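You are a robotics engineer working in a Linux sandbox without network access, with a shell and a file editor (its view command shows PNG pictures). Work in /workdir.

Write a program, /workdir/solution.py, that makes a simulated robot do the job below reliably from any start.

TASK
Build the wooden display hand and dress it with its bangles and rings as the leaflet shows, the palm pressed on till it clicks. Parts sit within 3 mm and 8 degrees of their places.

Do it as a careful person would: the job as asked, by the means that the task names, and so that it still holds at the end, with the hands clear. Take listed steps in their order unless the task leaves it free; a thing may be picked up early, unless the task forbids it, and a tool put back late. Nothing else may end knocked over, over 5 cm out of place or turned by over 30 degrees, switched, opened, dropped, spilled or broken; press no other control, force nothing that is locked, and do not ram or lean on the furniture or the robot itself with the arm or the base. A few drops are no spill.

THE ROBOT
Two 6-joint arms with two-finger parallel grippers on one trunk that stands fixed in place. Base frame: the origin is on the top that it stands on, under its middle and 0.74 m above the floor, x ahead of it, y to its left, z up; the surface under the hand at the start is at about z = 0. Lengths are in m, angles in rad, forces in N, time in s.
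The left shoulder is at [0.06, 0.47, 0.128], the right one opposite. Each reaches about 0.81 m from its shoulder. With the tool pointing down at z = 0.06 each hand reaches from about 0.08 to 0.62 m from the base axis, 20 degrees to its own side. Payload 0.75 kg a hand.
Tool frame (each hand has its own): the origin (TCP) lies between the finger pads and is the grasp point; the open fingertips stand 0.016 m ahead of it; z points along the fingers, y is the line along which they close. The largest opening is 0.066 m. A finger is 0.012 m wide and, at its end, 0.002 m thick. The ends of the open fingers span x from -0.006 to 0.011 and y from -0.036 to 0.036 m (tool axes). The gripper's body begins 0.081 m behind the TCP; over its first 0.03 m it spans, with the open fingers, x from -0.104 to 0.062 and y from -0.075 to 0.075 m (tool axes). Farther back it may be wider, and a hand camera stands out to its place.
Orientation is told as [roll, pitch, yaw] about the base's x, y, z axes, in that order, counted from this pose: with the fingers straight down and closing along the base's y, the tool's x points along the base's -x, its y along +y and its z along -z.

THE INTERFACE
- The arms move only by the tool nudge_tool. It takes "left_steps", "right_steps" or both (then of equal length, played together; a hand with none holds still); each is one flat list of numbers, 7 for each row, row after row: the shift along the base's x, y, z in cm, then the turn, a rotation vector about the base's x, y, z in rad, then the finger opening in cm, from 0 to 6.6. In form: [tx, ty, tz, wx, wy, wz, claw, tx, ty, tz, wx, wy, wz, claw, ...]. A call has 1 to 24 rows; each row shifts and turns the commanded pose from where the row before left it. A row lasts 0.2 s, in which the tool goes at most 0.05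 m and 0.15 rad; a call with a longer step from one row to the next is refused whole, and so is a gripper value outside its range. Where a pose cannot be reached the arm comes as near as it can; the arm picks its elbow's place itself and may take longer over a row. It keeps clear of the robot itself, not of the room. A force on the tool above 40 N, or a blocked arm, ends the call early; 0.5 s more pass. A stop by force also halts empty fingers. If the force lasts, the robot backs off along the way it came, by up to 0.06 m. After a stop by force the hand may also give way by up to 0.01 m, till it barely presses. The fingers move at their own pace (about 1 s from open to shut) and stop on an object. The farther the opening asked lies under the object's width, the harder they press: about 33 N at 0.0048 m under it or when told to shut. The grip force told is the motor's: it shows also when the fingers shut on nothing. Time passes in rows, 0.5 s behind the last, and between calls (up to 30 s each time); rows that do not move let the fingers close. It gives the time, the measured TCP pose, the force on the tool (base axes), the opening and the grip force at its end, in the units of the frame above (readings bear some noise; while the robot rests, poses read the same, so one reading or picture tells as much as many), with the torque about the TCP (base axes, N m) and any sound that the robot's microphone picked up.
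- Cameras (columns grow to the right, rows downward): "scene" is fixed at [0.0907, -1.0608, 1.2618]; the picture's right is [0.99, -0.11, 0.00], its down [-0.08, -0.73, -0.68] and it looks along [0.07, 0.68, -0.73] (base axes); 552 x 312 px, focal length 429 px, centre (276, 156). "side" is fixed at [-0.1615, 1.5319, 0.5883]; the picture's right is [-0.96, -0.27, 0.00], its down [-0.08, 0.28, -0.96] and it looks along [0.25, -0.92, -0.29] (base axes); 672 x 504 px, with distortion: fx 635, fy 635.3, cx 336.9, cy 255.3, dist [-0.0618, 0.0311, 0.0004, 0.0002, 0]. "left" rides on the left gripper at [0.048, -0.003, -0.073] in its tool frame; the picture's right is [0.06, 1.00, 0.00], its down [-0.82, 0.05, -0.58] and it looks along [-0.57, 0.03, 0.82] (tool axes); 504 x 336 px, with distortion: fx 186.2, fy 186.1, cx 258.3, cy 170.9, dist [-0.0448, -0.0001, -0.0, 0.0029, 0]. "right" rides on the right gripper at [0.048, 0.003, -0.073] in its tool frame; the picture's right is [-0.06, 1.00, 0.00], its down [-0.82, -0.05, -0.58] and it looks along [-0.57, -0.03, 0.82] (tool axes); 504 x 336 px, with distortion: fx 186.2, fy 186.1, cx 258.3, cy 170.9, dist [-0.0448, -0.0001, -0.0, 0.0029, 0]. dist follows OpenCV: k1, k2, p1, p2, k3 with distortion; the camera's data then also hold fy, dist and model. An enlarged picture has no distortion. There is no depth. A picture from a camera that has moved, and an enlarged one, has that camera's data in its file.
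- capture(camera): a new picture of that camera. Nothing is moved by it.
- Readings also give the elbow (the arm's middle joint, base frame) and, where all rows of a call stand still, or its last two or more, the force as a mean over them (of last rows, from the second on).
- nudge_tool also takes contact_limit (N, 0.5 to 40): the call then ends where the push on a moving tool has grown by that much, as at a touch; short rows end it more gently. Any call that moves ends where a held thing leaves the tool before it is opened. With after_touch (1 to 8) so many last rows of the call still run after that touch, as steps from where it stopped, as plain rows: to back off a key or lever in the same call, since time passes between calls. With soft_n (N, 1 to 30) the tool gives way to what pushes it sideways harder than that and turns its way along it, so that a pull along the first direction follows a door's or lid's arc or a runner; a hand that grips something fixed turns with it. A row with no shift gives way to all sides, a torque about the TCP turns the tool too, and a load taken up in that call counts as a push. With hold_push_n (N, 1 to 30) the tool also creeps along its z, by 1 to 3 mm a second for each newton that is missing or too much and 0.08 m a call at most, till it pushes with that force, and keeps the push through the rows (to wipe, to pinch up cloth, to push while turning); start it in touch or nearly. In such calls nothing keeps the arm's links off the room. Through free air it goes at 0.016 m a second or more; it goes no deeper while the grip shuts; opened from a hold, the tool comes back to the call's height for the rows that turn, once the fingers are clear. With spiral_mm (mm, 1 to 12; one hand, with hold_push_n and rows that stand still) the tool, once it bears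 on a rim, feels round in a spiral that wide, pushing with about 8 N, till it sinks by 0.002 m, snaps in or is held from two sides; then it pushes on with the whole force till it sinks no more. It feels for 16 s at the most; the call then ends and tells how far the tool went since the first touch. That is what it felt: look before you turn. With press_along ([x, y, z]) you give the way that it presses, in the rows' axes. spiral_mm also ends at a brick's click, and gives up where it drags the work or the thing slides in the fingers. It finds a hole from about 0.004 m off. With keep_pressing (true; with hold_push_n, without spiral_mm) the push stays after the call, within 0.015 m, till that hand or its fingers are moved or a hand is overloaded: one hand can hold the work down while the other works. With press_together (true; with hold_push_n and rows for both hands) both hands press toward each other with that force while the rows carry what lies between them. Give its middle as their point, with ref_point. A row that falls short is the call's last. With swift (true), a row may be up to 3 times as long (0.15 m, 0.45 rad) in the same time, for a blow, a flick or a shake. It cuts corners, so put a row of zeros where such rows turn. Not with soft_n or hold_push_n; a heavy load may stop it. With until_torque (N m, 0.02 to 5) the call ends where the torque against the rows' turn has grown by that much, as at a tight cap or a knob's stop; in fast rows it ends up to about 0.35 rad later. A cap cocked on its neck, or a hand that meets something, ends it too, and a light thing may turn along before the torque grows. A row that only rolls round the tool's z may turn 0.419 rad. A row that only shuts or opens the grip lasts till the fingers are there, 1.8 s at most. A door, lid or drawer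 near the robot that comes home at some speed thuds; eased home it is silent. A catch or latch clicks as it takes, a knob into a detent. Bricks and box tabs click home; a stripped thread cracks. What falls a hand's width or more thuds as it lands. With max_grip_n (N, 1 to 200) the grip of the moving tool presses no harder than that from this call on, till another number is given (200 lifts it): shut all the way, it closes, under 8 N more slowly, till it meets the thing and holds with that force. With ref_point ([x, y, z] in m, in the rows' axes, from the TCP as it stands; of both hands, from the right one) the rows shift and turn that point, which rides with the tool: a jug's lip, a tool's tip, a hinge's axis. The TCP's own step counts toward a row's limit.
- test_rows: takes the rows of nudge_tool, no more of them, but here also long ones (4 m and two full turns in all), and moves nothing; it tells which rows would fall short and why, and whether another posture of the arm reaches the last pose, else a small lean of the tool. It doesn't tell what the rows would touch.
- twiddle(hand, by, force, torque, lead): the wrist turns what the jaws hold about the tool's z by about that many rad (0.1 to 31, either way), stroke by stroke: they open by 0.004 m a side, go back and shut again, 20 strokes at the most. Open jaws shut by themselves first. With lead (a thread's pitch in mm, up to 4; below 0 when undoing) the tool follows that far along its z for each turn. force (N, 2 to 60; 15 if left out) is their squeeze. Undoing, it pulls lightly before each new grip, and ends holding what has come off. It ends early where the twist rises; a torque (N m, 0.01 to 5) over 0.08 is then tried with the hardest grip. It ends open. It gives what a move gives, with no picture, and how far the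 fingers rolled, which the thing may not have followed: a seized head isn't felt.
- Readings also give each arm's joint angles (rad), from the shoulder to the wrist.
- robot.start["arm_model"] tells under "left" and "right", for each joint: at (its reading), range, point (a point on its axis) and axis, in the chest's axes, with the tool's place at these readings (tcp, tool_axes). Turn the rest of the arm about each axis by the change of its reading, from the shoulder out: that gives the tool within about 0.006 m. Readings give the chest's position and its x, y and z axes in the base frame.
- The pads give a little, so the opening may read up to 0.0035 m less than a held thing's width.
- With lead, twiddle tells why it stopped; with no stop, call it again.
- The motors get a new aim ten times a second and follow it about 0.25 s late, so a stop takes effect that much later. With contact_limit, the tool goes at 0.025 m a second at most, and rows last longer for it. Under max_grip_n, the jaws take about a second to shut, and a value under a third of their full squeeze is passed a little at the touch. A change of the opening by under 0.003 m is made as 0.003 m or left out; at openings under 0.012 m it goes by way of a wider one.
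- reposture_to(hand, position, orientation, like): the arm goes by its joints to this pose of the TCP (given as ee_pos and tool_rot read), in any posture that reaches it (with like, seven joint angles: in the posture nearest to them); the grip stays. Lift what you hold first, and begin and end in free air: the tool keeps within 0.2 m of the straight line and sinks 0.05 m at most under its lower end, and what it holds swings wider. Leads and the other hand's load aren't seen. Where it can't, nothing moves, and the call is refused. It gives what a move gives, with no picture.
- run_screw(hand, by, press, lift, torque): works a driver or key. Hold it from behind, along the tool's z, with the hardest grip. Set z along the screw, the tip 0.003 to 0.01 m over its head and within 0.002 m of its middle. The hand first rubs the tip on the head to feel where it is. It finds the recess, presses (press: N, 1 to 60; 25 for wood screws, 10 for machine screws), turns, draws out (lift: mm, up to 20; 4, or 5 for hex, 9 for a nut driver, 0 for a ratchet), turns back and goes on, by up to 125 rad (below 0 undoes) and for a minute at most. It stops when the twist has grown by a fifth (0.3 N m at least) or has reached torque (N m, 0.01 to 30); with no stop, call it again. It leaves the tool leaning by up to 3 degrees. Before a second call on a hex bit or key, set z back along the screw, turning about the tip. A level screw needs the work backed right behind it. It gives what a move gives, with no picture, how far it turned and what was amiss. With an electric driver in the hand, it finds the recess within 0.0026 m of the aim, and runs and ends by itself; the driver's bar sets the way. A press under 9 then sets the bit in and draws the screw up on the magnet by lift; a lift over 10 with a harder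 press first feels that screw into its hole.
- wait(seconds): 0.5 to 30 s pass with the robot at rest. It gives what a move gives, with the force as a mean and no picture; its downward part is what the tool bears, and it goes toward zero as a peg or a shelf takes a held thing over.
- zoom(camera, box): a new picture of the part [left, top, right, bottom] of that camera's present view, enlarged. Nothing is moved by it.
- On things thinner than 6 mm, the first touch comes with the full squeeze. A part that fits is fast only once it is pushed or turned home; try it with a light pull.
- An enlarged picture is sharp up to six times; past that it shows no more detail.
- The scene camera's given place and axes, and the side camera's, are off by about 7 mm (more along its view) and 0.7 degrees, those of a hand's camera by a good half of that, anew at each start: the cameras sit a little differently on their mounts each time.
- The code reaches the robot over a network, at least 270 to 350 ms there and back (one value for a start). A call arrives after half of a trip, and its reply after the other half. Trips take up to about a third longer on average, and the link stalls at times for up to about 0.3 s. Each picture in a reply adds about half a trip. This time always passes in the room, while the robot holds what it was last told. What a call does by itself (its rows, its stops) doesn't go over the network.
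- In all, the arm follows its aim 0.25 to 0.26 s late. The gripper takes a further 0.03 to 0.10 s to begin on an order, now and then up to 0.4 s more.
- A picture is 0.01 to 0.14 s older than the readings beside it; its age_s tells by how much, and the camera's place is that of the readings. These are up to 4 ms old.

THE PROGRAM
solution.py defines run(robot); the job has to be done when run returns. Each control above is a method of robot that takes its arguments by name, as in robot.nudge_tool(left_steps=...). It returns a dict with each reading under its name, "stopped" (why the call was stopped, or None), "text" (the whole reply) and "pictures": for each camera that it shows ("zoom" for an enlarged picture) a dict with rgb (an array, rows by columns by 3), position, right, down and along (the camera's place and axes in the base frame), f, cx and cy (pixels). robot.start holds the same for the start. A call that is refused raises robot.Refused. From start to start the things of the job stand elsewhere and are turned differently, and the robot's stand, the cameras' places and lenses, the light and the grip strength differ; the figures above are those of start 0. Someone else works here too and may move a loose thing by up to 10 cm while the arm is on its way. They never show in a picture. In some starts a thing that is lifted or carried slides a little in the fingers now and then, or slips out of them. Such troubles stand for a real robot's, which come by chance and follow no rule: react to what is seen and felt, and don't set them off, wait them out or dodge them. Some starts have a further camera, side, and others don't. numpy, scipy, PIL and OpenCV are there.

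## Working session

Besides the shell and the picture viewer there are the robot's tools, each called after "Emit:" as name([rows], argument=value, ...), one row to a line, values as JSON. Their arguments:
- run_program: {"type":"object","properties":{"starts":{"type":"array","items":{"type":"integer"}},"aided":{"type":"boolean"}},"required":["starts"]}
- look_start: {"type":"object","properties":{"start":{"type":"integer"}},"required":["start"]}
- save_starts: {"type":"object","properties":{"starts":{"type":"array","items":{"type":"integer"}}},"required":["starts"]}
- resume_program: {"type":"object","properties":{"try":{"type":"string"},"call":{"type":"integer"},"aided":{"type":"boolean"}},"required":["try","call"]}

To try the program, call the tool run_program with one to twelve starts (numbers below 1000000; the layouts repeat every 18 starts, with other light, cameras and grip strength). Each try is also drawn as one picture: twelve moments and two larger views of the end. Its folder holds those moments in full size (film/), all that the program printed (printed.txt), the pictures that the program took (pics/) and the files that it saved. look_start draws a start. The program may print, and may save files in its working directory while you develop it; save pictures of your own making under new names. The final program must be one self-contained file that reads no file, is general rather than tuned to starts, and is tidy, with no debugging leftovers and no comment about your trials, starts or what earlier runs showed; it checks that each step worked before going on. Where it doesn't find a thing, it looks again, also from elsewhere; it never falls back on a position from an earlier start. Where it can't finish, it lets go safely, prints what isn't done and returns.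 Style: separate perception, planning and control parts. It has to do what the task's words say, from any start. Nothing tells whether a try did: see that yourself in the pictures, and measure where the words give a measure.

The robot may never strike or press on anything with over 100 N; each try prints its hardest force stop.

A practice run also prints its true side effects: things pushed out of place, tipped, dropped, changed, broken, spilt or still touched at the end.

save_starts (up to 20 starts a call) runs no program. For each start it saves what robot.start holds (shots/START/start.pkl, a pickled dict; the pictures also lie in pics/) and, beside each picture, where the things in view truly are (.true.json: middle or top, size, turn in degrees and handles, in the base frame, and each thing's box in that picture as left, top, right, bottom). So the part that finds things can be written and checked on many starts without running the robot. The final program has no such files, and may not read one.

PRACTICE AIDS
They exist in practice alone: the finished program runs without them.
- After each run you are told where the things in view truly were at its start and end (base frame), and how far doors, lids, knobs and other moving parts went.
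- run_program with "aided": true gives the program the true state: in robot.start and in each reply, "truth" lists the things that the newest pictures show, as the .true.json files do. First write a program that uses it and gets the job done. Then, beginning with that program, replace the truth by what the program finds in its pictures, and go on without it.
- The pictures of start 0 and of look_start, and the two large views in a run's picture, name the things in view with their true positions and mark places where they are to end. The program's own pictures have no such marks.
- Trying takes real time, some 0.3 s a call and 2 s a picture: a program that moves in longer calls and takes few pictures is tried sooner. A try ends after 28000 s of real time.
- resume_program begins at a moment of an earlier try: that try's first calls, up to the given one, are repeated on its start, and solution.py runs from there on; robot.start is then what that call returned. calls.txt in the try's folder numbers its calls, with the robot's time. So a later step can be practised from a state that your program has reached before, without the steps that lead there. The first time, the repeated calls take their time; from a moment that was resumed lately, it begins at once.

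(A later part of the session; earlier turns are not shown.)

Emit:
run_program(starts=[506,507,508,509,510,511,518,519,520,521,522,523], aided=false)

```text
start 506: the program ran to its end; ended at 2759 s after 1518 calls; force stops 1, the hardest at 40 N; side effects: none; picture: runs/057_start506/film.png
truly, at the start (base frame, m): display foot middle [0.25, -0.135, 0.06], turned 120.0 degrees; wooden wrist middle [0.421, 0.023, 0.038], turned -9.0 degrees; resin bangle middle [0.271, -0.339, 0.008], turned 88.0 degrees; resin bangle middle [0.152, -0.315, 0.008], turned 41.0 degrees; resin bangle middle [0.24, -0.496, 0.008], turned -83.0 degrees; wooden thumb middle [0.333, -0.008, 0.032], turned 85.0 degrees; medium wooden finger middle [0.241, 0.212, 0.049], turned -82.0 degrees; long wooden finger middle [0.253, 0.127, 0.056], turned -82.0 degrees; medium wooden finger middle [0.265, 0.041, 0.049], turned -82.0 degrees; short wooden finger middle [0.247, 0.169, 0.041], turned -82.0 degrees; band ring middle [0.195, 0.118, 0.023], turned -82.0 degrees; band ring middle [0.204, 0.049, 0.023], turned -82.0 degrees; band ring middle [0.185, 0.188, 0.023], turned -82.0 degrees; wooden palm middle [0.535, -0.2, 0.015], turned 92.0 degrees; peg board middle [0.22, 0.122, 0.012], turned -82.0 degrees; leaflet middle [0.616, 0.178, 0.133], turned -97.0 degrees
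truly, at the end (base frame, m): display foot middle [0.229, -0.22, 0.06], turned 48.0 degrees; wooden wrist middle [0.229, -0.22, 0.058], turned -82.0 degrees; resin bangle middle [0.228, -0.221, 0.028], turned 150.0 degrees; resin bangle middle [0.23, -0.221, 0.043], turned -32.0 degrees; resin bangle middle [0.23, -0.219, 0.058], turned -85.0 degrees; wooden thumb middle [0.178, -0.272, 0.172], turned -142.0 degrees; medium wooden finger middle [0.205, -0.244, 0.211], turned -25.0 degrees; long wooden finger middle [0.221, -0.228, 0.221], turned -168.0 degrees; medium wooden finger middle [0.237, -0.212, 0.211], turned -46.0 degrees; short wooden finger middle [0.254, -0.195, 0.2], turned -31.0 degrees; band ring middle [0.205, -0.245, 0.189], turned -119.0 degrees; band ring middle [0.238, -0.212, 0.189], turned -103.0 degrees; band ring middle [0.237, -0.211, 0.198], turned -117.0 degrees; wooden palm middle [0.22, -0.23, 0.141], turned 45.0 degrees; peg board middle [0.221, 0.121, 0.012], turned -82.0 degrees
Fitting the palm: it does not show on the foot.
Fitting the palm: the left arm was stopped in row 1 (right hand): the arm was blocked (upper arm on something outside); the commanded pose is now the measured one.
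Fitting the palm: it does not show on the foot.
Fitting the palm: not found: foot.
Fitting the palm: not found: foot.
Fitting the palm: the right arm was stopped in row 9 (right hand): the force on the tool passed its limit at 40 N (the readings are from after the stop); the commanded pose is now the measured one.
Fitting the palm: not found: palm.
The display hand is built and dressed.

start 507: the program ran to its end; ended at 1031 s after 645 calls; force stops 0; side effects: none; picture: runs/057_start507/film.png
truly, at the start (base frame, m): display foot middle [0.137, 0.081, 0.06], turned -85.0 degrees; wooden wrist middle [0.009, -0.197, 0.038], turned -32.0 degrees; resin bangle middle [0.122, -0.268, 0.008], turned 136.0 degrees; resin bangle middle [0.294, 0.079, 0.008], turned 52.0 degrees; resin bangle middle [0.248, -0.265, 0.008], turned -51.0 degrees; wooden thumb middle [0.0, 0.23, 0.032], turned 144.0 degrees; medium wooden finger middle [0.325, 0.372, 0.049], turned -119.0 degrees; long wooden finger middle [0.284, 0.297, 0.056], turned -119.0 degrees; medium wooden finger middle [0.243, 0.221, 0.049], turned -119.0 degrees; short wooden finger middle [0.305, 0.334, 0.041], turned -119.0 degrees; band ring middle [0.232, 0.325, 0.023], turned -119.0 degrees; band ring middle [0.199, 0.264, 0.023], turned -119.0 degrees; band ring middle [0.266, 0.386, 0.023], turned -119.0 degrees; wooden palm middle [0.14, -0.067, 0.015], turned 163.0 degrees; peg board middle [0.255, 0.313, 0.012], turned -119.0 degrees; necklace case middle [0.56, -0.39, 0.053], turned -87.0 degrees
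truly, at the end (base frame, m): display foot middle [0.139, 0.09, 0.06], turned -165.0 degrees; wooden wrist middle [0.138, 0.091, 0.058], turned -10.0 degrees; resin bangle middle [0.139, 0.09, 0.028], turned 44.0 degrees; resin bangle middle [0.137, 0.09, 0.043], turned -26.0 degrees; resin bangle middle [0.139, 0.091, 0.058], turned -108.0 degrees; wooden thumb middle [0.21, 0.105, 0.172], turned -67.0 degrees; medium wooden finger middle [0.172, 0.097, 0.211], turned -140.0 degrees; long wooden finger middle [0.15, 0.092, 0.221], turned -50.0 degrees; medium wooden finger middle [0.127, 0.088, 0.211], turned -35.0 degrees; short wooden finger middle [0.105, 0.083, 0.2], turned -128.0 degrees; band ring middle [0.172, 0.097, 0.189], turned 64.0 degrees; band ring middle [0.126, 0.087, 0.189], turned -87.0 degrees; band ring middle [0.127, 0.087, 0.198], turned -91.0 degrees; wooden palm middle [0.152, 0.093, 0.141], turned -169.0 degrees; peg board middle [0.256, 0.314, 0.012], turned -119.0 degrees; leaflet middle [0.501, 0.254, 0.133], turned -99.0 degrees
The display hand is built and dressed.

start 508: the program ran to its end; ended at 1025 s after 639 calls; force stops 0; side effects: none; picture: runs/057_start508/film.png
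truly, at the start (base frame, m): display foot middle [0.284, 0.135, 0.06], turned 26.0 degrees; wooden wrist middle [0.054, -0.096, 0.038], turned -174.0 degrees; resin bangle middle [0.239, -0.295, 0.008], turned 58.0 degrees; resin bangle middle [0.375, -0.046, 0.008], turned 154.0 degrees; resin bangle middle [0.5, -0.198, 0.008], turned 145.0 degrees; wooden thumb middle [0.345, 0.472, 0.032], turned 150.0 degrees; medium wooden finger middle [0.278, 0.473, 0.049], turned -87.0 degrees; long wooden finger middle [0.283, 0.387, 0.056], turned -87.0 degrees; medium wooden finger middle [0.288, 0.301, 0.049], turned -87.0 degrees; short wooden finger middle [0.281, 0.43, 0.041], turned -87.0 degrees; band ring middle [0.224, 0.384, 0.023], turned -87.0 degrees; band ring middle [0.228, 0.314, 0.023], turned -87.0 degrees; band ring middle [0.22, 0.454, 0.023], turned -87.0 degrees; wooden palm middle [0.076, -0.208, 0.015], turned -11.0 degrees; peg board middle [0.249, 0.385, 0.012], turned -87.0 degrees; necklace case middle [0.66, -0.34, 0.053], turned -87.0 degrees
truly, at the end (base frame, m): display foot middle [0.314, 0.093, 0.06], turned 87.0 degrees; wooden wrist middle [0.314, 0.092, 0.058], turned -83.0 degrees; resin bangle middle [0.313, 0.093, 0.028], turned -154.0 degrees; resin bangle middle [0.312, 0.092, 0.043], turned 164.0 degrees; resin bangle middle [0.313, 0.093, 0.058], turned -160.0 degrees; wooden thumb middle [0.308, 0.02, 0.172], turned 171.0 degrees; medium wooden finger middle [0.311, 0.059, 0.211], turned -74.0 degrees; long wooden finger middle [0.313, 0.081, 0.221], turned -112.0 degrees; medium wooden finger middle [0.315, 0.105, 0.211], turned -113.0 degrees; short wooden finger middle [0.317, 0.127, 0.2], turned 135.0 degrees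; band ring middle [0.312, 0.058, 0.189], turned -51.0 degrees; band ring middle [0.315, 0.105, 0.189], turned -82.0 degrees; band ring middle [0.315, 0.106, 0.198], turned 63.0 degrees; wooden palm middle [0.313, 0.079, 0.141], turned 85.0 degrees; peg board middle [0.25, 0.387, 0.012], turned -86.0 degrees; leaflet middle [0.632, 0.41, 0.133], turned -91.0 degrees
The display hand is built and dressed.

start 509: the program ran to its end; ended at 893 s after 602 calls; force stops 0; side effects: none; picture: runs/057_start509/film.png
truly, at the start (base frame, m): display foot middle [0.185, -0.065, 0.06], turned 97.0 degrees; wooden wrist middle [0.234, -0.205, 0.038], turned -51.0 degrees; resin bangle middle [0.052, -0.318, 0.008], turned 128.0 degrees; resin bangle middle [0.245, -0.323, 0.008], turned -88.0 degrees; resin bangle middle [0.389, -0.204, 0.008], turned 6.0 degrees; wooden thumb middle [0.325, 0.06, 0.032], turned -42.0 degrees; medium wooden finger middle [0.171, 0.287, 0.049], turned -76.0 degrees; long wooden finger middle [0.192, 0.203, 0.056], turned -76.0 degrees; medium wooden finger middle [0.214, 0.12, 0.049], turned -76.0 degrees; short wooden finger middle [0.181, 0.245, 0.041], turned -76.0 degrees; band ring middle [0.135, 0.189, 0.023], turned -76.0 degrees; band ring middle [0.152, 0.121, 0.023], turned -76.0 degrees; band ring middle [0.117, 0.256, 0.023], turned -76.0 degrees; wooden palm middle [0.011, -0.127, 0.015], turned 22.0 degrees; peg board middle [0.16, 0.195, 0.012], turned -76.0 degrees; leaflet middle [0.518, 0.241, 0.133], turned -98.0 degrees
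truly, at the end (base frame, m): display foot middle [0.185, -0.065, 0.06], turned 97.0 degrees; wooden wrist middle [0.186, -0.066, 0.058], turned -38.0 degrees; resin bangle middle [0.186, -0.065, 0.028], turned -119.0 degrees; resin bangle middle [0.184, -0.065, 0.043], turned 11.0 degrees; resin bangle middle [0.185, -0.065, 0.058], turned 45.0 degrees; wooden thumb middle [0.196, -0.138, 0.172], turned -108.0 degrees; medium wooden finger middle [0.19, -0.099, 0.211], turned -34.0 degrees; long wooden finger middle [0.187, -0.077, 0.221], turned -121.0 degrees; medium wooden finger middle [0.183, -0.053, 0.211], turned -51.0 degrees; short wooden finger middle [0.18, -0.031, 0.2], turned -53.0 degrees; band ring middle [0.19, -0.098, 0.189], turned -33.0 degrees; band ring middle [0.183, -0.053, 0.189], turned -126.0 degrees; band ring middle [0.184, -0.053, 0.198], turned 27.0 degrees; wooden palm middle [0.187, -0.079, 0.141], turned 98.0 degrees; leaflet middle [0.518, 0.241, 0.133], turned -98.0 degrees; necklace case middle [0.56, -0.54, 0.053], turned -87.0 degrees
The display hand is built and dressed.

start 510: the program ran to its end; ended at 928 s after 601 calls; force stops 0; side effects: none; picture: runs/057_start510/film.png
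truly, at the start (base frame, m): display foot middle [0.185, -0.031, 0.06], turned -89.0 degrees; wooden wrist middle [-0.074, -0.072, 0.038], turned -87.0 degrees; resin bangle middle [0.153, -0.339, 0.008], turned -11.0 degrees; resin bangle middle [0.189, -0.239, 0.008], turned 5.0 degrees; resin bangle middle [0.346, -0.082, 0.008], turned -105.0 degrees; wooden thumb middle [0.316, 0.057, 0.032], turned -28.0 degrees; medium wooden finger middle [0.309, 0.357, 0.049], turned -101.0 degrees; long wooden finger middle [0.293, 0.273, 0.056], turned -101.0 degrees; medium wooden finger middle [0.277, 0.188, 0.049], turned -101.0 degrees; short wooden finger middle [0.301, 0.315, 0.041], turned -101.0 degrees; band ring middle [0.235, 0.284, 0.023], turned -101.0 degrees; band ring middle [0.222, 0.215, 0.023], turned -101.0 degrees; band ring middle [0.248, 0.353, 0.023], turned -101.0 degrees; wooden palm middle [0.342, -0.377, 0.015], turned 111.0 degrees; necklace case middle [0.56, -0.44, 0.053], turned -87.0 degrees; necklace case middle [0.56, -0.44, 0.018], turned -94.0 degrees
truly, at the end (base frame, m): display foot middle [0.197, 0.08, 0.06], turned -178.0 degrees; wooden wrist middle [0.197, 0.081, 0.058], turned -96.0 degrees; resin bangle middle [0.198, 0.081, 0.028], turned -126.0 degrees; resin bangle middle [0.197, 0.082, 0.043], turned -74.0 degrees; resin bangle middle [0.197, 0.08, 0.058], turned -137.0 degrees; wooden thumb middle [0.27, 0.087, 0.172], turned 75.0 degrees; medium wooden finger middle [0.231, 0.083, 0.211], turned -116.0 degrees; long wooden finger middle [0.209, 0.081, 0.221], turned -96.0 degrees; medium wooden finger middle [0.186, 0.079, 0.211], turned 2.0 degrees; short wooden finger middle [0.163, 0.077, 0.2], turned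 -40.0 degrees; band ring middle [0.231, 0.084, 0.189], turned 91.0 degrees; band ring middle [0.186, 0.08, 0.189], turned 6.0 degrees; band ring middle [0.185, 0.079, 0.198], turned -64.0 degrees; wooden palm middle [0.211, 0.081, 0.141], turned -175.0 degrees; peg board middle [0.26, 0.279, 0.012], turned -101.0 degrees; necklace case middle [0.56, -0.44, 0.053], turned -87.0 degrees
The display hand is built and dressed.

start 511: the program ran to its end; ended at 1104 s after 698 calls; force stops 0; side effects: none; picture: runs/057_start511/film.png
truly, at the start (base frame, m): display foot middle [0.186, -0.062, 0.06], turned -91.0 degrees; wooden wrist middle [0.347, -0.024, 0.038], turned -33.0 degrees; resin bangle middle [0.148, -0.28, 0.008], turned 126.0 degrees; resin bangle middle [0.416, -0.142, 0.008], turned 171.0 degrees; resin bangle middle [0.348, -0.426, 0.008], turned -22.0 degrees; wooden thumb middle [0.208, 0.092, 0.032], turned 118.0 degrees; medium wooden finger middle [0.443, 0.218, 0.049], turned -120.0 degrees; long wooden finger middle [0.4, 0.144, 0.056], turned -120.0 degrees; medium wooden finger middle [0.357, 0.07, 0.049], turned -120.0 degrees; short wooden finger middle [0.422, 0.181, 0.041], turned -120.0 degrees; band ring middle [0.349, 0.174, 0.023], turned -120.0 degrees; band ring middle [0.314, 0.113, 0.023], turned -120.0 degrees; band ring middle [0.384, 0.234, 0.023], turned -120.0 degrees; wooden palm middle [0.423, -0.277, 0.015], turned -179.0 degrees; peg board middle [0.371, 0.161, 0.012], turned -120.0 degrees; leaflet middle [0.602, 0.061, 0.133], turned -90.0 degrees
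truly, at the end (base frame, m): display foot middle [0.207, -0.052, 0.06], turned 80.0 degrees; wooden wrist middle [0.206, -0.053, 0.058], turned -40.0 degrees; resin bangle middle [0.206, -0.051, 0.028], turned -173.0 degrees; resin bangle middle [0.206, -0.052, 0.043], turned -166.0 degrees; resin bangle middle [0.206, -0.053, 0.058], turned 80.0 degrees; wooden thumb middle [0.189, -0.123, 0.172], turned 103.0 degrees; medium wooden finger middle [0.198, -0.086, 0.211], turned -115.0 degrees; long wooden finger middle [0.204, -0.064, 0.221], turned 144.0 degrees; medium wooden finger middle [0.209, -0.041, 0.211], turned -134.0 degrees; short wooden finger middle [0.215, -0.019, 0.2], turned -150.0 degrees; band ring middle [0.199, -0.087, 0.189], turned -126.0 degrees; band ring middle [0.209, -0.041, 0.189], turned 141.0 degrees; band ring middle [0.209, -0.041, 0.198], turned 109.0 degrees; wooden palm middle [0.203, -0.066, 0.141], turned 76.0 degrees; peg board middle [0.372, 0.161, 0.012], turned -120.0 degrees
The display hand is built and dressed.

start 518: the program ran to its end; ended at 1018 s after 646 calls; force stops 0; side effects: none; picture: runs/057_start518/film.png
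truly, at the start (base frame, m): display foot middle [0.222, -0.059, 0.06], turned -165.0 degrees; wooden wrist middle [0.416, -0.147, 0.038], turned 5.0 degrees; resin bangle middle [0.453, -0.452, 0.008], turned -178.0 degrees; resin bangle middle [0.166, -0.224, 0.008], turned 146.0 degrees; resin bangle middle [0.527, -0.21, 0.008], turned 30.0 degrees; wooden thumb middle [0.283, -0.171, 0.032], turned -50.0 degrees; medium wooden finger middle [0.376, 0.252, 0.049], turned -85.0 degrees; long wooden finger middle [0.383, 0.166, 0.056], turned -85.0 degrees; medium wooden finger middle [0.39, 0.08, 0.049], turned -85.0 degrees; short wooden finger middle [0.379, 0.209, 0.041], turned -85.0 degrees; band ring middle [0.324, 0.161, 0.023], turned -85.0 degrees; band ring middle [0.33, 0.091, 0.023], turned -85.0 degrees; band ring middle [0.318, 0.231, 0.023], turned -85.0 degrees; wooden palm middle [0.312, -0.347, 0.015], turned 101.0 degrees; peg board middle [0.349, 0.163, 0.012], turned -85.0 degrees; leaflet middle [0.635, 0.129, 0.133], turned -94.0 degrees
truly, at the end (base frame, m): display foot middle [0.195, 0.072, 0.06], turned 180.0 degrees; wooden wrist middle [0.196, 0.073, 0.058], turned 35.0 degrees; resin bangle middle [0.195, 0.072, 0.028], turned -144.0 degrees; resin bangle middle [0.195, 0.075, 0.043], turned 155.0 degrees; resin bangle middle [0.195, 0.073, 0.058], turned -5.0 degrees; wooden thumb middle [0.269, 0.069, 0.172], turned -169.0 degrees; medium wooden finger middle [0.23, 0.07, 0.211], turned -154.0 degrees; long wooden finger middle [0.207, 0.071, 0.221], turned -5.0 degrees; medium wooden finger middle [0.184, 0.072, 0.211], turned -1.0 degrees; short wooden finger middle [0.161, 0.072, 0.2], turned -90.0 degrees; band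 ring middle [0.23, 0.069, 0.189], turned -162.0 degrees; band ring middle [0.184, 0.071, 0.189], turned 79.0 degrees; band ring middle [0.184, 0.071, 0.198], turned -39.0 degrees; wooden palm middle [0.21, 0.071, 0.141], turned 178.0 degrees; peg board middle [0.349, 0.164, 0.012], turned -85.0 degrees; necklace case middle [0.66, -0.54, 0.053], turned -87.0 degrees
The display hand is built and dressed.

start 519: the program ran to its end; ended at 1179 s after 577 calls; force stops 1, the hardest at 40 N; side effects: none; picture: runs/057_start519/film.png
truly, at the start (base frame, m): display foot middle [0.156, 0.036, 0.06], turned 7.0 degrees; wooden wrist middle [0.285, 0.17, 0.038], turned -175.0 degrees; resin bangle middle [0.174, -0.244, 0.008], turned 64.0 degrees; resin bangle middle [0.359, 0.009, 0.008], turned -169.0 degrees; resin bangle middle [0.433, -0.194, 0.008], turned -103.0 degrees; wooden thumb middle [0.311, 0.406, 0.032], turned 49.0 degrees; medium wooden finger middle [0.198, 0.351, 0.049], turned -87.0 degrees; long wooden finger middle [0.203, 0.265, 0.056], turned -87.0 degrees; medium wooden finger middle [0.207, 0.18, 0.049], turned -87.0 degrees; short wooden finger middle [0.2, 0.308, 0.041], turned -87.0 degrees; band ring middle [0.144, 0.262, 0.023], turned -87.0 degrees; band ring middle [0.147, 0.192, 0.023], turned -87.0 degrees; band ring middle [0.14, 0.332, 0.023], turned -87.0 degrees; wooden palm middle [0.298, -0.152, 0.015], turned 92.0 degrees; necklace case middle [0.56, -0.44, 0.053], turned -87.0 degrees; necklace case middle [0.56, -0.44, 0.018], turned -94.0 degrees
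truly, at the end (base frame, m): display foot middle [0.195, 0.006, 0.06], turned 70.0 degrees; wooden wrist middle [0.193, 0.007, 0.058], turned 134.0 degrees; resin bangle middle [0.195, 0.006, 0.028], turned -2.0 degrees; resin bangle middle [0.194, 0.006, 0.043], turned -149.0 degrees; resin bangle middle [0.194, 0.008, 0.058], turned -72.0 degrees; wooden thumb middle [0.311, 0.406, 0.032], turned 49.0 degrees; medium wooden finger middle [0.198, 0.351, 0.049], turned -87.0 degrees; long wooden finger middle [0.203, 0.265, 0.056], turned -87.0 degrees; medium wooden finger middle [0.207, 0.18, 0.049], turned -87.0 degrees; short wooden finger middle [0.2, 0.308, 0.041], turned -87.0 degrees; band ring middle [0.144, 0.262, 0.023], turned -87.0 degrees; band ring middle [0.147, 0.192, 0.023], turned -87.0 degrees; band ring middle [0.14, 0.332, 0.023], turned -87.0 degrees; wooden palm middle [-0.117, -0.037, 0.015], turned -150.0 degrees; leaflet middle [0.508, 0.328, 0.133], turned -97.0 degrees; peg board middle [0.169, 0.264, 0.012], turned -87.0 degrees
Fitting the green bangle: the green bangle is not where it was.
Fitting the palm: it does not show on the foot.
Fitting the palm: not found: palm.
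Fitting the palm: the right arm was stopped in row 12 (right hand): the force on the tool passed its limit at 40 N (the readings are from after the stop); the commanded pose is now the measured one.
Fitting the palm: no hand can take the palm and seat it.
Fitting the palm: no hand can take the palm and seat it.
Fitting the palm: no hand can take the palm and seat it.
Fitting the palm: no hand can take the palm and seat it.
Fitting the palm: no hand can take the palm and seat it.
Fitting the palm: no hand can take the palm and seat it.
Fitting the palm: no hand can take the palm and seat it.
Fitting the palm: no hand can take the palm and seat it.
Fitting the palm: no hand can take the palm and seat it.
Stopping: the palm could not be fitted.
Not done: palm, thumb, index, middle, third, little, gold ring, silver ring, blue ring.

start 520: the program ran to its end; ended at 1035 s after 622 calls; force stops 0; side effects: none; picture: runs/057_start520/film.png
truly, at the start (base frame, m): display foot middle [0.396, -0.05, 0.06], turned 14.0 degrees; wooden wrist middle [0.229, -0.391, 0.038], turned 34.0 degrees; resin bangle middle [0.127, -0.149, 0.008], turned 13.0 degrees; resin bangle middle [0.26, -0.282, 0.008], turned -103.0 degrees; resin bangle middle [0.373, -0.362, 0.008], turned -13.0 degrees; wooden thumb middle [0.254, 0.032, 0.032], turned -155.0 degrees; medium wooden finger middle [0.196, 0.315, 0.049], turned -65.0 degrees; long wooden finger middle [0.233, 0.237, 0.056], turned -65.0 degrees; medium wooden finger middle [0.27, 0.16, 0.049], turned -65.0 degrees; short wooden finger middle [0.215, 0.276, 0.041], turned -65.0 degrees; band ring middle [0.18, 0.212, 0.023], turned -65.0 degrees; band ring middle [0.21, 0.149, 0.023], turned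 -65.0 degrees; band ring middle [0.15, 0.276, 0.023], turned -65.0 degrees; wooden palm middle [0.42, -0.205, 0.015], turned 170.0 degrees; peg board middle [0.203, 0.223, 0.012], turned -65.0 degrees; leaflet middle [0.602, 0.322, 0.133], turned -95.0 degrees
truly, at the end (base frame, m): display foot middle [0.379, 0.044, 0.06], turned 74.0 degrees; wooden wrist middle [0.378, 0.043, 0.058], turned 164.0 degrees; resin bangle middle [0.38, 0.044, 0.028], turned 59.0 degrees; resin bangle middle [0.379, 0.044, 0.043], turned -101.0 degrees; resin bangle middle [0.377, 0.043, 0.058], turned 156.0 degrees; wooden thumb middle [0.363, -0.028, 0.172], turned 155.0 degrees; medium wooden finger middle [0.372, 0.01, 0.211], turned -155.0 degrees; long wooden finger middle [0.377, 0.032, 0.221], turned -150.0 degrees; medium wooden finger middle [0.382, 0.055, 0.211], turned -152.0 degrees; short wooden finger middle [0.387, 0.078, 0.2], turned -159.0 degrees; band ring middle [0.372, 0.009, 0.189], turned -89.0 degrees; band ring middle [0.38, 0.055, 0.189], turned -151.0 degrees; band ring middle [0.38, 0.054, 0.198], turned 149.0 degrees; wooden palm middle [0.376, 0.03, 0.141], turned 77.0 degrees; peg board middle [0.202, 0.225, 0.012], turned -64.0 degrees; leaflet middle [0.602, 0.322, 0.133], turned -95.0 degrees
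The display hand is built and dressed.

start 521: the program ran to its end; ended at 1055 s after 663 calls; force stops 0; side effects: none; picture: runs/057_start521/film.png
truly, at the start (base frame, m): display foot middle [0.354, 0.035, 0.06], turned -96.0 degrees; wooden wrist middle [0.185, -0.027, 0.038], turned 49.0 degrees; resin bangle middle [0.214, -0.242, 0.008], turned -141.0 degrees; resin bangle middle [0.108, -0.124, 0.008], turned -1.0 degrees; resin bangle middle [0.396, -0.322, 0.008], turned 65.0 degrees; wooden thumb middle [0.173, 0.047, 0.032], turned 53.0 degrees; medium wooden finger middle [0.285, 0.327, 0.049], turned -105.0 degrees; long wooden finger middle [0.262, 0.244, 0.056], turned -105.0 degrees; medium wooden finger middle [0.239, 0.161, 0.049], turned -105.0 degrees; short wooden finger middle [0.274, 0.285, 0.041], turned -105.0 degrees; band ring middle [0.205, 0.259, 0.023], turned -105.0 degrees; band ring middle [0.187, 0.192, 0.023], turned -105.0 degrees; band ring middle [0.224, 0.327, 0.023], turned -105.0 degrees; wooden palm middle [0.373, -0.162, 0.015], turned 21.0 degrees; necklace case middle [0.61, -0.44, 0.053], turned -87.0 degrees; leaflet middle [0.528, 0.393, 0.133], turned -96.0 degrees
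truly, at the end (base frame, m): display foot middle [0.312, 0.033, 0.06], turned 100.0 degrees; wooden wrist middle [0.312, 0.033, 0.058], turned 25.0 degrees; resin bangle middle [0.312, 0.034, 0.028], turned -160.0 degrees; resin bangle middle [0.312, 0.034, 0.043], turned 41.0 degrees; resin bangle middle [0.312, 0.035, 0.058], turned 151.0 degrees; wooden thumb middle [0.328, -0.039, 0.172], turned -20.0 degrees; medium wooden finger middle [0.32, -0.001, 0.211], turned -170.0 degrees; long wooden finger middle [0.314, 0.022, 0.221], turned -161.0 degrees; medium wooden finger middle [0.309, 0.044, 0.211], turned -71.0 degrees; short wooden finger middle [0.304, 0.066, 0.2], turned 177.0 degrees; band ring middle [0.32, -0.001, 0.189], turned -75.0 degrees; band ring middle [0.309, 0.043, 0.189], turned -167.0 degrees; band ring middle [0.309, 0.045, 0.198], turned 149.0 degrees; wooden palm middle [0.315, 0.019, 0.141], turned 103.0 degrees; leaflet middle [0.528, 0.393, 0.133], turned -96.0 degrees; peg board middle [0.23, 0.252, 0.012], turned -105.0 degrees
Moving the foot: the palm is not where it was.
The display hand is built and dressed.

start 522: the program ran to its end; ended at 1361 s after 823 calls; force stops 2, the hardest at 49 N; side effects: none; picture: runs/057_start522/film.png
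truly, at the start (base frame, m): display foot middle [0.314, 0.021, 0.06], turned 60.0 degrees; wooden wrist middle [0.111, 0.251, 0.038], turned -161.0 degrees; resin bangle middle [0.403, -0.148, 0.008], turned -28.0 degrees; resin bangle middle [0.165, -0.046, 0.008], turned 79.0 degrees; resin bangle middle [0.2, -0.257, 0.008], turned -170.0 degrees; wooden thumb middle [0.072, 0.034, 0.032], turned 154.0 degrees; medium wooden finger middle [0.255, 0.349, 0.049], turned -62.0 degrees; long wooden finger middle [0.295, 0.273, 0.056], turned -62.0 degrees; medium wooden finger middle [0.335, 0.197, 0.049], turned -62.0 degrees; short wooden finger middle [0.275, 0.311, 0.041], turned -62.0 degrees; band ring middle [0.243, 0.245, 0.023], turned -62.0 degrees; band ring middle [0.276, 0.184, 0.023], turned -62.0 degrees; band ring middle [0.21, 0.307, 0.023], turned -62.0 degrees; wooden palm middle [0.36, -0.349, 0.015], turned 178.0 degrees; necklace case middle [0.56, -0.44, 0.053], turned -87.0 degrees; necklace case middle [0.56, -0.44, 0.018], turned -94.0 degrees
truly, at the end (base frame, m): display foot middle [0.339, 0.032, 0.06], turned 40.0 degrees; wooden wrist middle [0.339, 0.032, 0.058], turned -160.0 degrees; resin bangle middle [0.339, 0.033, 0.028], turned -32.0 degrees; resin bangle middle [0.34, 0.032, 0.043], turned 48.0 degrees; resin bangle middle [0.34, 0.032, 0.058], turned 119.0 degrees; wooden thumb middle [0.285, -0.018, 0.172], turned -151.0 degrees; medium wooden finger middle [0.314, 0.008, 0.211], turned -161.0 degrees; long wooden finger middle [0.331, 0.024, 0.221], turned 165.0 degrees; medium wooden finger middle [0.347, 0.04, 0.211], turned -177.0 degrees; short wooden finger middle [0.364, 0.055, 0.2], turned 173.0 degrees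; band ring middle [0.313, 0.009, 0.189], turned -92.0 degrees; band ring middle [0.347, 0.04, 0.189], turned 130.0 degrees; band ring middle [0.348, 0.04, 0.198], turned -109.0 degrees; wooden palm middle [0.329, 0.022, 0.141], turned 43.0 degrees; leaflet middle [0.505, 0.338, 0.133], turned -90.0 degrees; peg board middle [0.265, 0.258, 0.012], turned -62.0 degrees
Fitting the green bangle: the green bangle is not where it was.
Fitting the palm: it does not show on the foot.
Fitting the palm: the right arm was stopped in row 7 (right hand): the force on the tool passed its limit at 49 N (the readings are from after the stop); the commanded pose is now the measured one.
Fitting the palm: the right arm was stopped in row 13 (right hand): the force on the tool passed its limit at 40 N (the readings are from after the stop); the commanded pose is now the measured one.
The display hand is built and dressed.

start 523: the program ran to its end; ended at 2157 s after 1288 calls; force stops 1, the hardest at 40 N; side effects: none; picture: runs/057_start523/film.png
truly, at the start (base frame, m): display foot middle [0.351, 0.036, 0.06], turned 15.0 degrees; wooden wrist middle [0.184, -0.035, 0.038], turned -27.0 degrees; resin bangle middle [0.181, -0.344, 0.008], turned 95.0 degrees; resin bangle middle [0.182, -0.195, 0.008], turned -2.0 degrees; resin bangle middle [0.566, -0.181, 0.008], turned -139.0 degrees; wooden thumb middle [0.396, 0.196, 0.032], turned 31.0 degrees; medium wooden finger middle [0.275, 0.348, 0.049], turned -73.0 degrees; long wooden finger middle [0.3, 0.266, 0.056], turned -73.0 degrees; medium wooden finger middle [0.325, 0.183, 0.049], turned -73.0 degrees; short wooden finger middle [0.288, 0.307, 0.041], turned -73.0 degrees; band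 ring middle [0.244, 0.249, 0.023], turned -73.0 degrees; band ring middle [0.264, 0.182, 0.023], turned -73.0 degrees; band ring middle [0.224, 0.316, 0.023], turned -73.0 degrees; wooden palm middle [0.381, -0.105, 0.015], turned -14.0 degrees; peg board middle [0.268, 0.256, 0.012], turned -73.0 degrees; leaflet middle [0.584, 0.372, 0.133], turned -97.0 degrees
truly, at the end (base frame, m): display foot middle [0.323, 0.013, 0.06], turned 73.0 degrees; wooden wrist middle [0.323, 0.012, 0.058], turned -27.0 degrees; resin bangle middle [0.323, 0.014, 0.028], turned -177.0 degrees; resin bangle middle [0.324, 0.012, 0.043], turned 40.0 degrees; resin bangle middle [0.324, 0.012, 0.058], turned -124.0 degrees; wooden thumb middle [0.396, 0.196, 0.032], turned 31.0 degrees; medium wooden finger middle [0.275, 0.348, 0.049], turned -73.0 degrees; long wooden finger middle [0.3, 0.266, 0.056], turned -73.0 degrees; medium wooden finger middle [0.325, 0.183, 0.049], turned -73.0 degrees; short wooden finger middle [0.288, 0.307, 0.041], turned -73.0 degrees; band ring middle [0.244, 0.249, 0.023], turned -73.0 degrees; band ring middle [0.264, 0.182, 0.023], turned -73.0 degrees; band ring middle [0.224, 0.316, 0.023], turned -73.0 degrees; wooden palm middle [0.438, -0.16, 0.015], turned 119.0 degrees; peg board middle [0.268, 0.256, 0.012], turned -73.0 degrees; leaflet middle [0.584, 0.372, 0.133], turned -97.0 degrees
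Fitting the palm: it does not show on the foot.
Fitting the palm: the right arm was stopped in row 16 (right hand): the force on the tool passed its limit at 40 N (the readings are from after the stop); the commanded pose is now the measured one.
Fitting the palm: the palm did not go on.
Fitting the palm: the palm did not go on.
Fitting the palm: the palm did not go on.
Fitting the palm: the palm did not go on.
Fitting the palm: the palm did not go on.
Fitting the palm: the palm did not go on.
Fitting the palm: the palm did not go on.
Stopping: the palm could not be fitted.
Not done: palm, thumb, index, middle, third, little, gold ring, silver ring, blue ring.
```

```bash
cd /workdir; cat pix.py; cat mont.py; head -c 1500 runs/057_start522/calls.txt; ls runs/057_start522; cat runs/057_start522/printed.txt
```

```text
"""pix.py RUNDIR t0 t1 [step] [scale] [cols]: the program's pictures between two times"""
import sys,glob,cv2,numpy as np
from mont import mont
d=sys.argv[1]; t0,t1=map(float,sys.argv[2:4]); step=int(sys.argv[4]) if len(sys.argv)>4 else 1
scale=float(sys.argv[5]) if len(sys.argv)>5 else .4; cols=int(sys.argv[6]) if len(sys.argv)>6 else 7
fs=sorted((f for f in glob.glob(d+'/pics/*.png')),key=lambda f:int(f.split('/')[-1].split('_')[0]))
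calls=[l.split() for l in open(d+'/calls.txt')]
pc=[c for c in calls if c[3] in('capture','zoom')]; off=len(fs)-len(pc); ims=[]
for j,c in enumerate(pc):
    if t0<=float(c[1])<=t1:
        im=cv2.resize(cv2.imread(fs[off+j])[...,::-1],(int(504*scale),int(336*scale)),interpolation=cv2.INTER_AREA).copy()
        cv2.putText(im,f'{c[0]} {float(c[1]):.0f}s',(2,12),0,0.42,(255,255,0)); ims.append(im)
print(len(ims)); mont(ims[::step],'tmp/m.png',cols,1)
import sys
from PIL import Image, ImageDraw
def mont(files,out,cols=3,scale=1,label=True):
    ims=[Image.open(f).convert('RGB') if isinstance(f,str) else Image.fromarray(f) for f in files]
    ims=[i.resize((int(i.width*scale),int(i.height*scale)),Image.LANCZOS) for i in ims]
    w=max(i.width for i in ims);h=max(i.height for i in ims)
    W=Image.new('RGB',(w*min(cols,len(ims)),h*((len(ims)+cols-1)//cols)))
    for k,i in enumerate(ims):
        if label and isinstance(files[k],str): ImageDraw.Draw(i).text((2,2),files[k].split('/')[-1],fill=(0,255,255))
        W.paste(i,((k%cols)*w,(k//cols)*h))
    W.save(out)
if __name__=='__main__':
    mont(sys.argv[3:],'/workdir/tmp/m.png',int(sys.argv[1]),float(sys.argv[2]))
1 1.4 s nudge_tool
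2 3.6 s nudge_tool
3 5.0 s nudge_tool
4 7.0 s nudge_tool
5 7.3 s capture
6 8.6 s zoom
7 10.1 s capture
8 11.5 s zoom
9 14.4 s zoom
10 16.0 s zoom
11 17.3 s zoom
12 17.8 s zoom
13 18.3 s zoom
14 25.0 s nudge_tool
15 25.3 s capture
16 27.3 s zoom
17 28.2 s zoom
18 28.7 s zoom
19 32.1 s nudge_tool
20 32.4 s capture
21 33.0 s zoom
22 36.2 s nudge_tool
23 36.5 s capture
24 37.1 s zoom
25 40.3 s nudge_tool
26 40.6 s capture
27 45.8 s nudge_tool
28 46.1 s zoom
29 46.9 s capture
30 51.2 s nudge_tool
31 51.5 s capture
32 54.8 s nudge_tool
33 55.1 s capture
34 55.8 s zoom
35 61.2 s nudge_tool
36 61.5 s zoom
37 66.4 s nudge_tool
38 70.6 s nudge_tool
39 70.9 s zoom
40 74.4 s nudge_tool
41 74.7 s zoom
42 87.7 s nudge_tool
43 91.1 s nudge_tool
44 91.4 s capture
45 92.0 s zoom
46 93.8 s nudge_tool
47 94.1 s zoom
48 95.5 s nudge_tool
49 96.8 s nudge_tool
50 98.0 s nudge_tool
51 102.2 s nudge_tool
52 103.4 s nudge_tool
53 104.6 s nudge_tool
54 106.2 s nudge_tool
55 107.5 s nudge_tool
56 108.8 s nudge_tool
57 110.1 s nudge_tool
58 111.9 s nudge_tool
59 113.1 s nudge_tool
60 114.3 s nudge_tool
61 115.6 s nudge_tool
62 117.0 s nudge_tool
63 120.6 s nudge_tool
64 122.4 s nudge_tool
65 126.7 s nudge_tool
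66 130.1 s nudge_tool
67 130.4 s zoom
68 134.2 s nudge_tool
69 134.5 s capture
70 135.1 s zoom
71 136.9 s nudge_tool
72 137.2 s zoom
73 138.6 s nudge_tool
74 139.8 s nudge_tool
75 141.1 s nudge_tool
76 142.3 s nudge_tool
77 144.3 s nudge_tool
78 146.0 s nudge_tool
79 148.0 s nudcalls.txt
film
film.png
pics
printed.txt
solution.py
Fitting the green bangle: the green bangle is not where it was.
Fitting the palm: it does not show on the foot.
Fitting the palm: the right arm was stopped in row 7 (right hand): the force on the tool passed its limit at 49 N (the readings are from after the stop); the commanded pose is now the measured one.
Fitting the palm: the right arm was stopped in row 13 (right hand): the force on the tool passed its limit at 40 N (the readings are from after the stop); the commanded pose is now the measured one.
The display hand is built and dressed.
```

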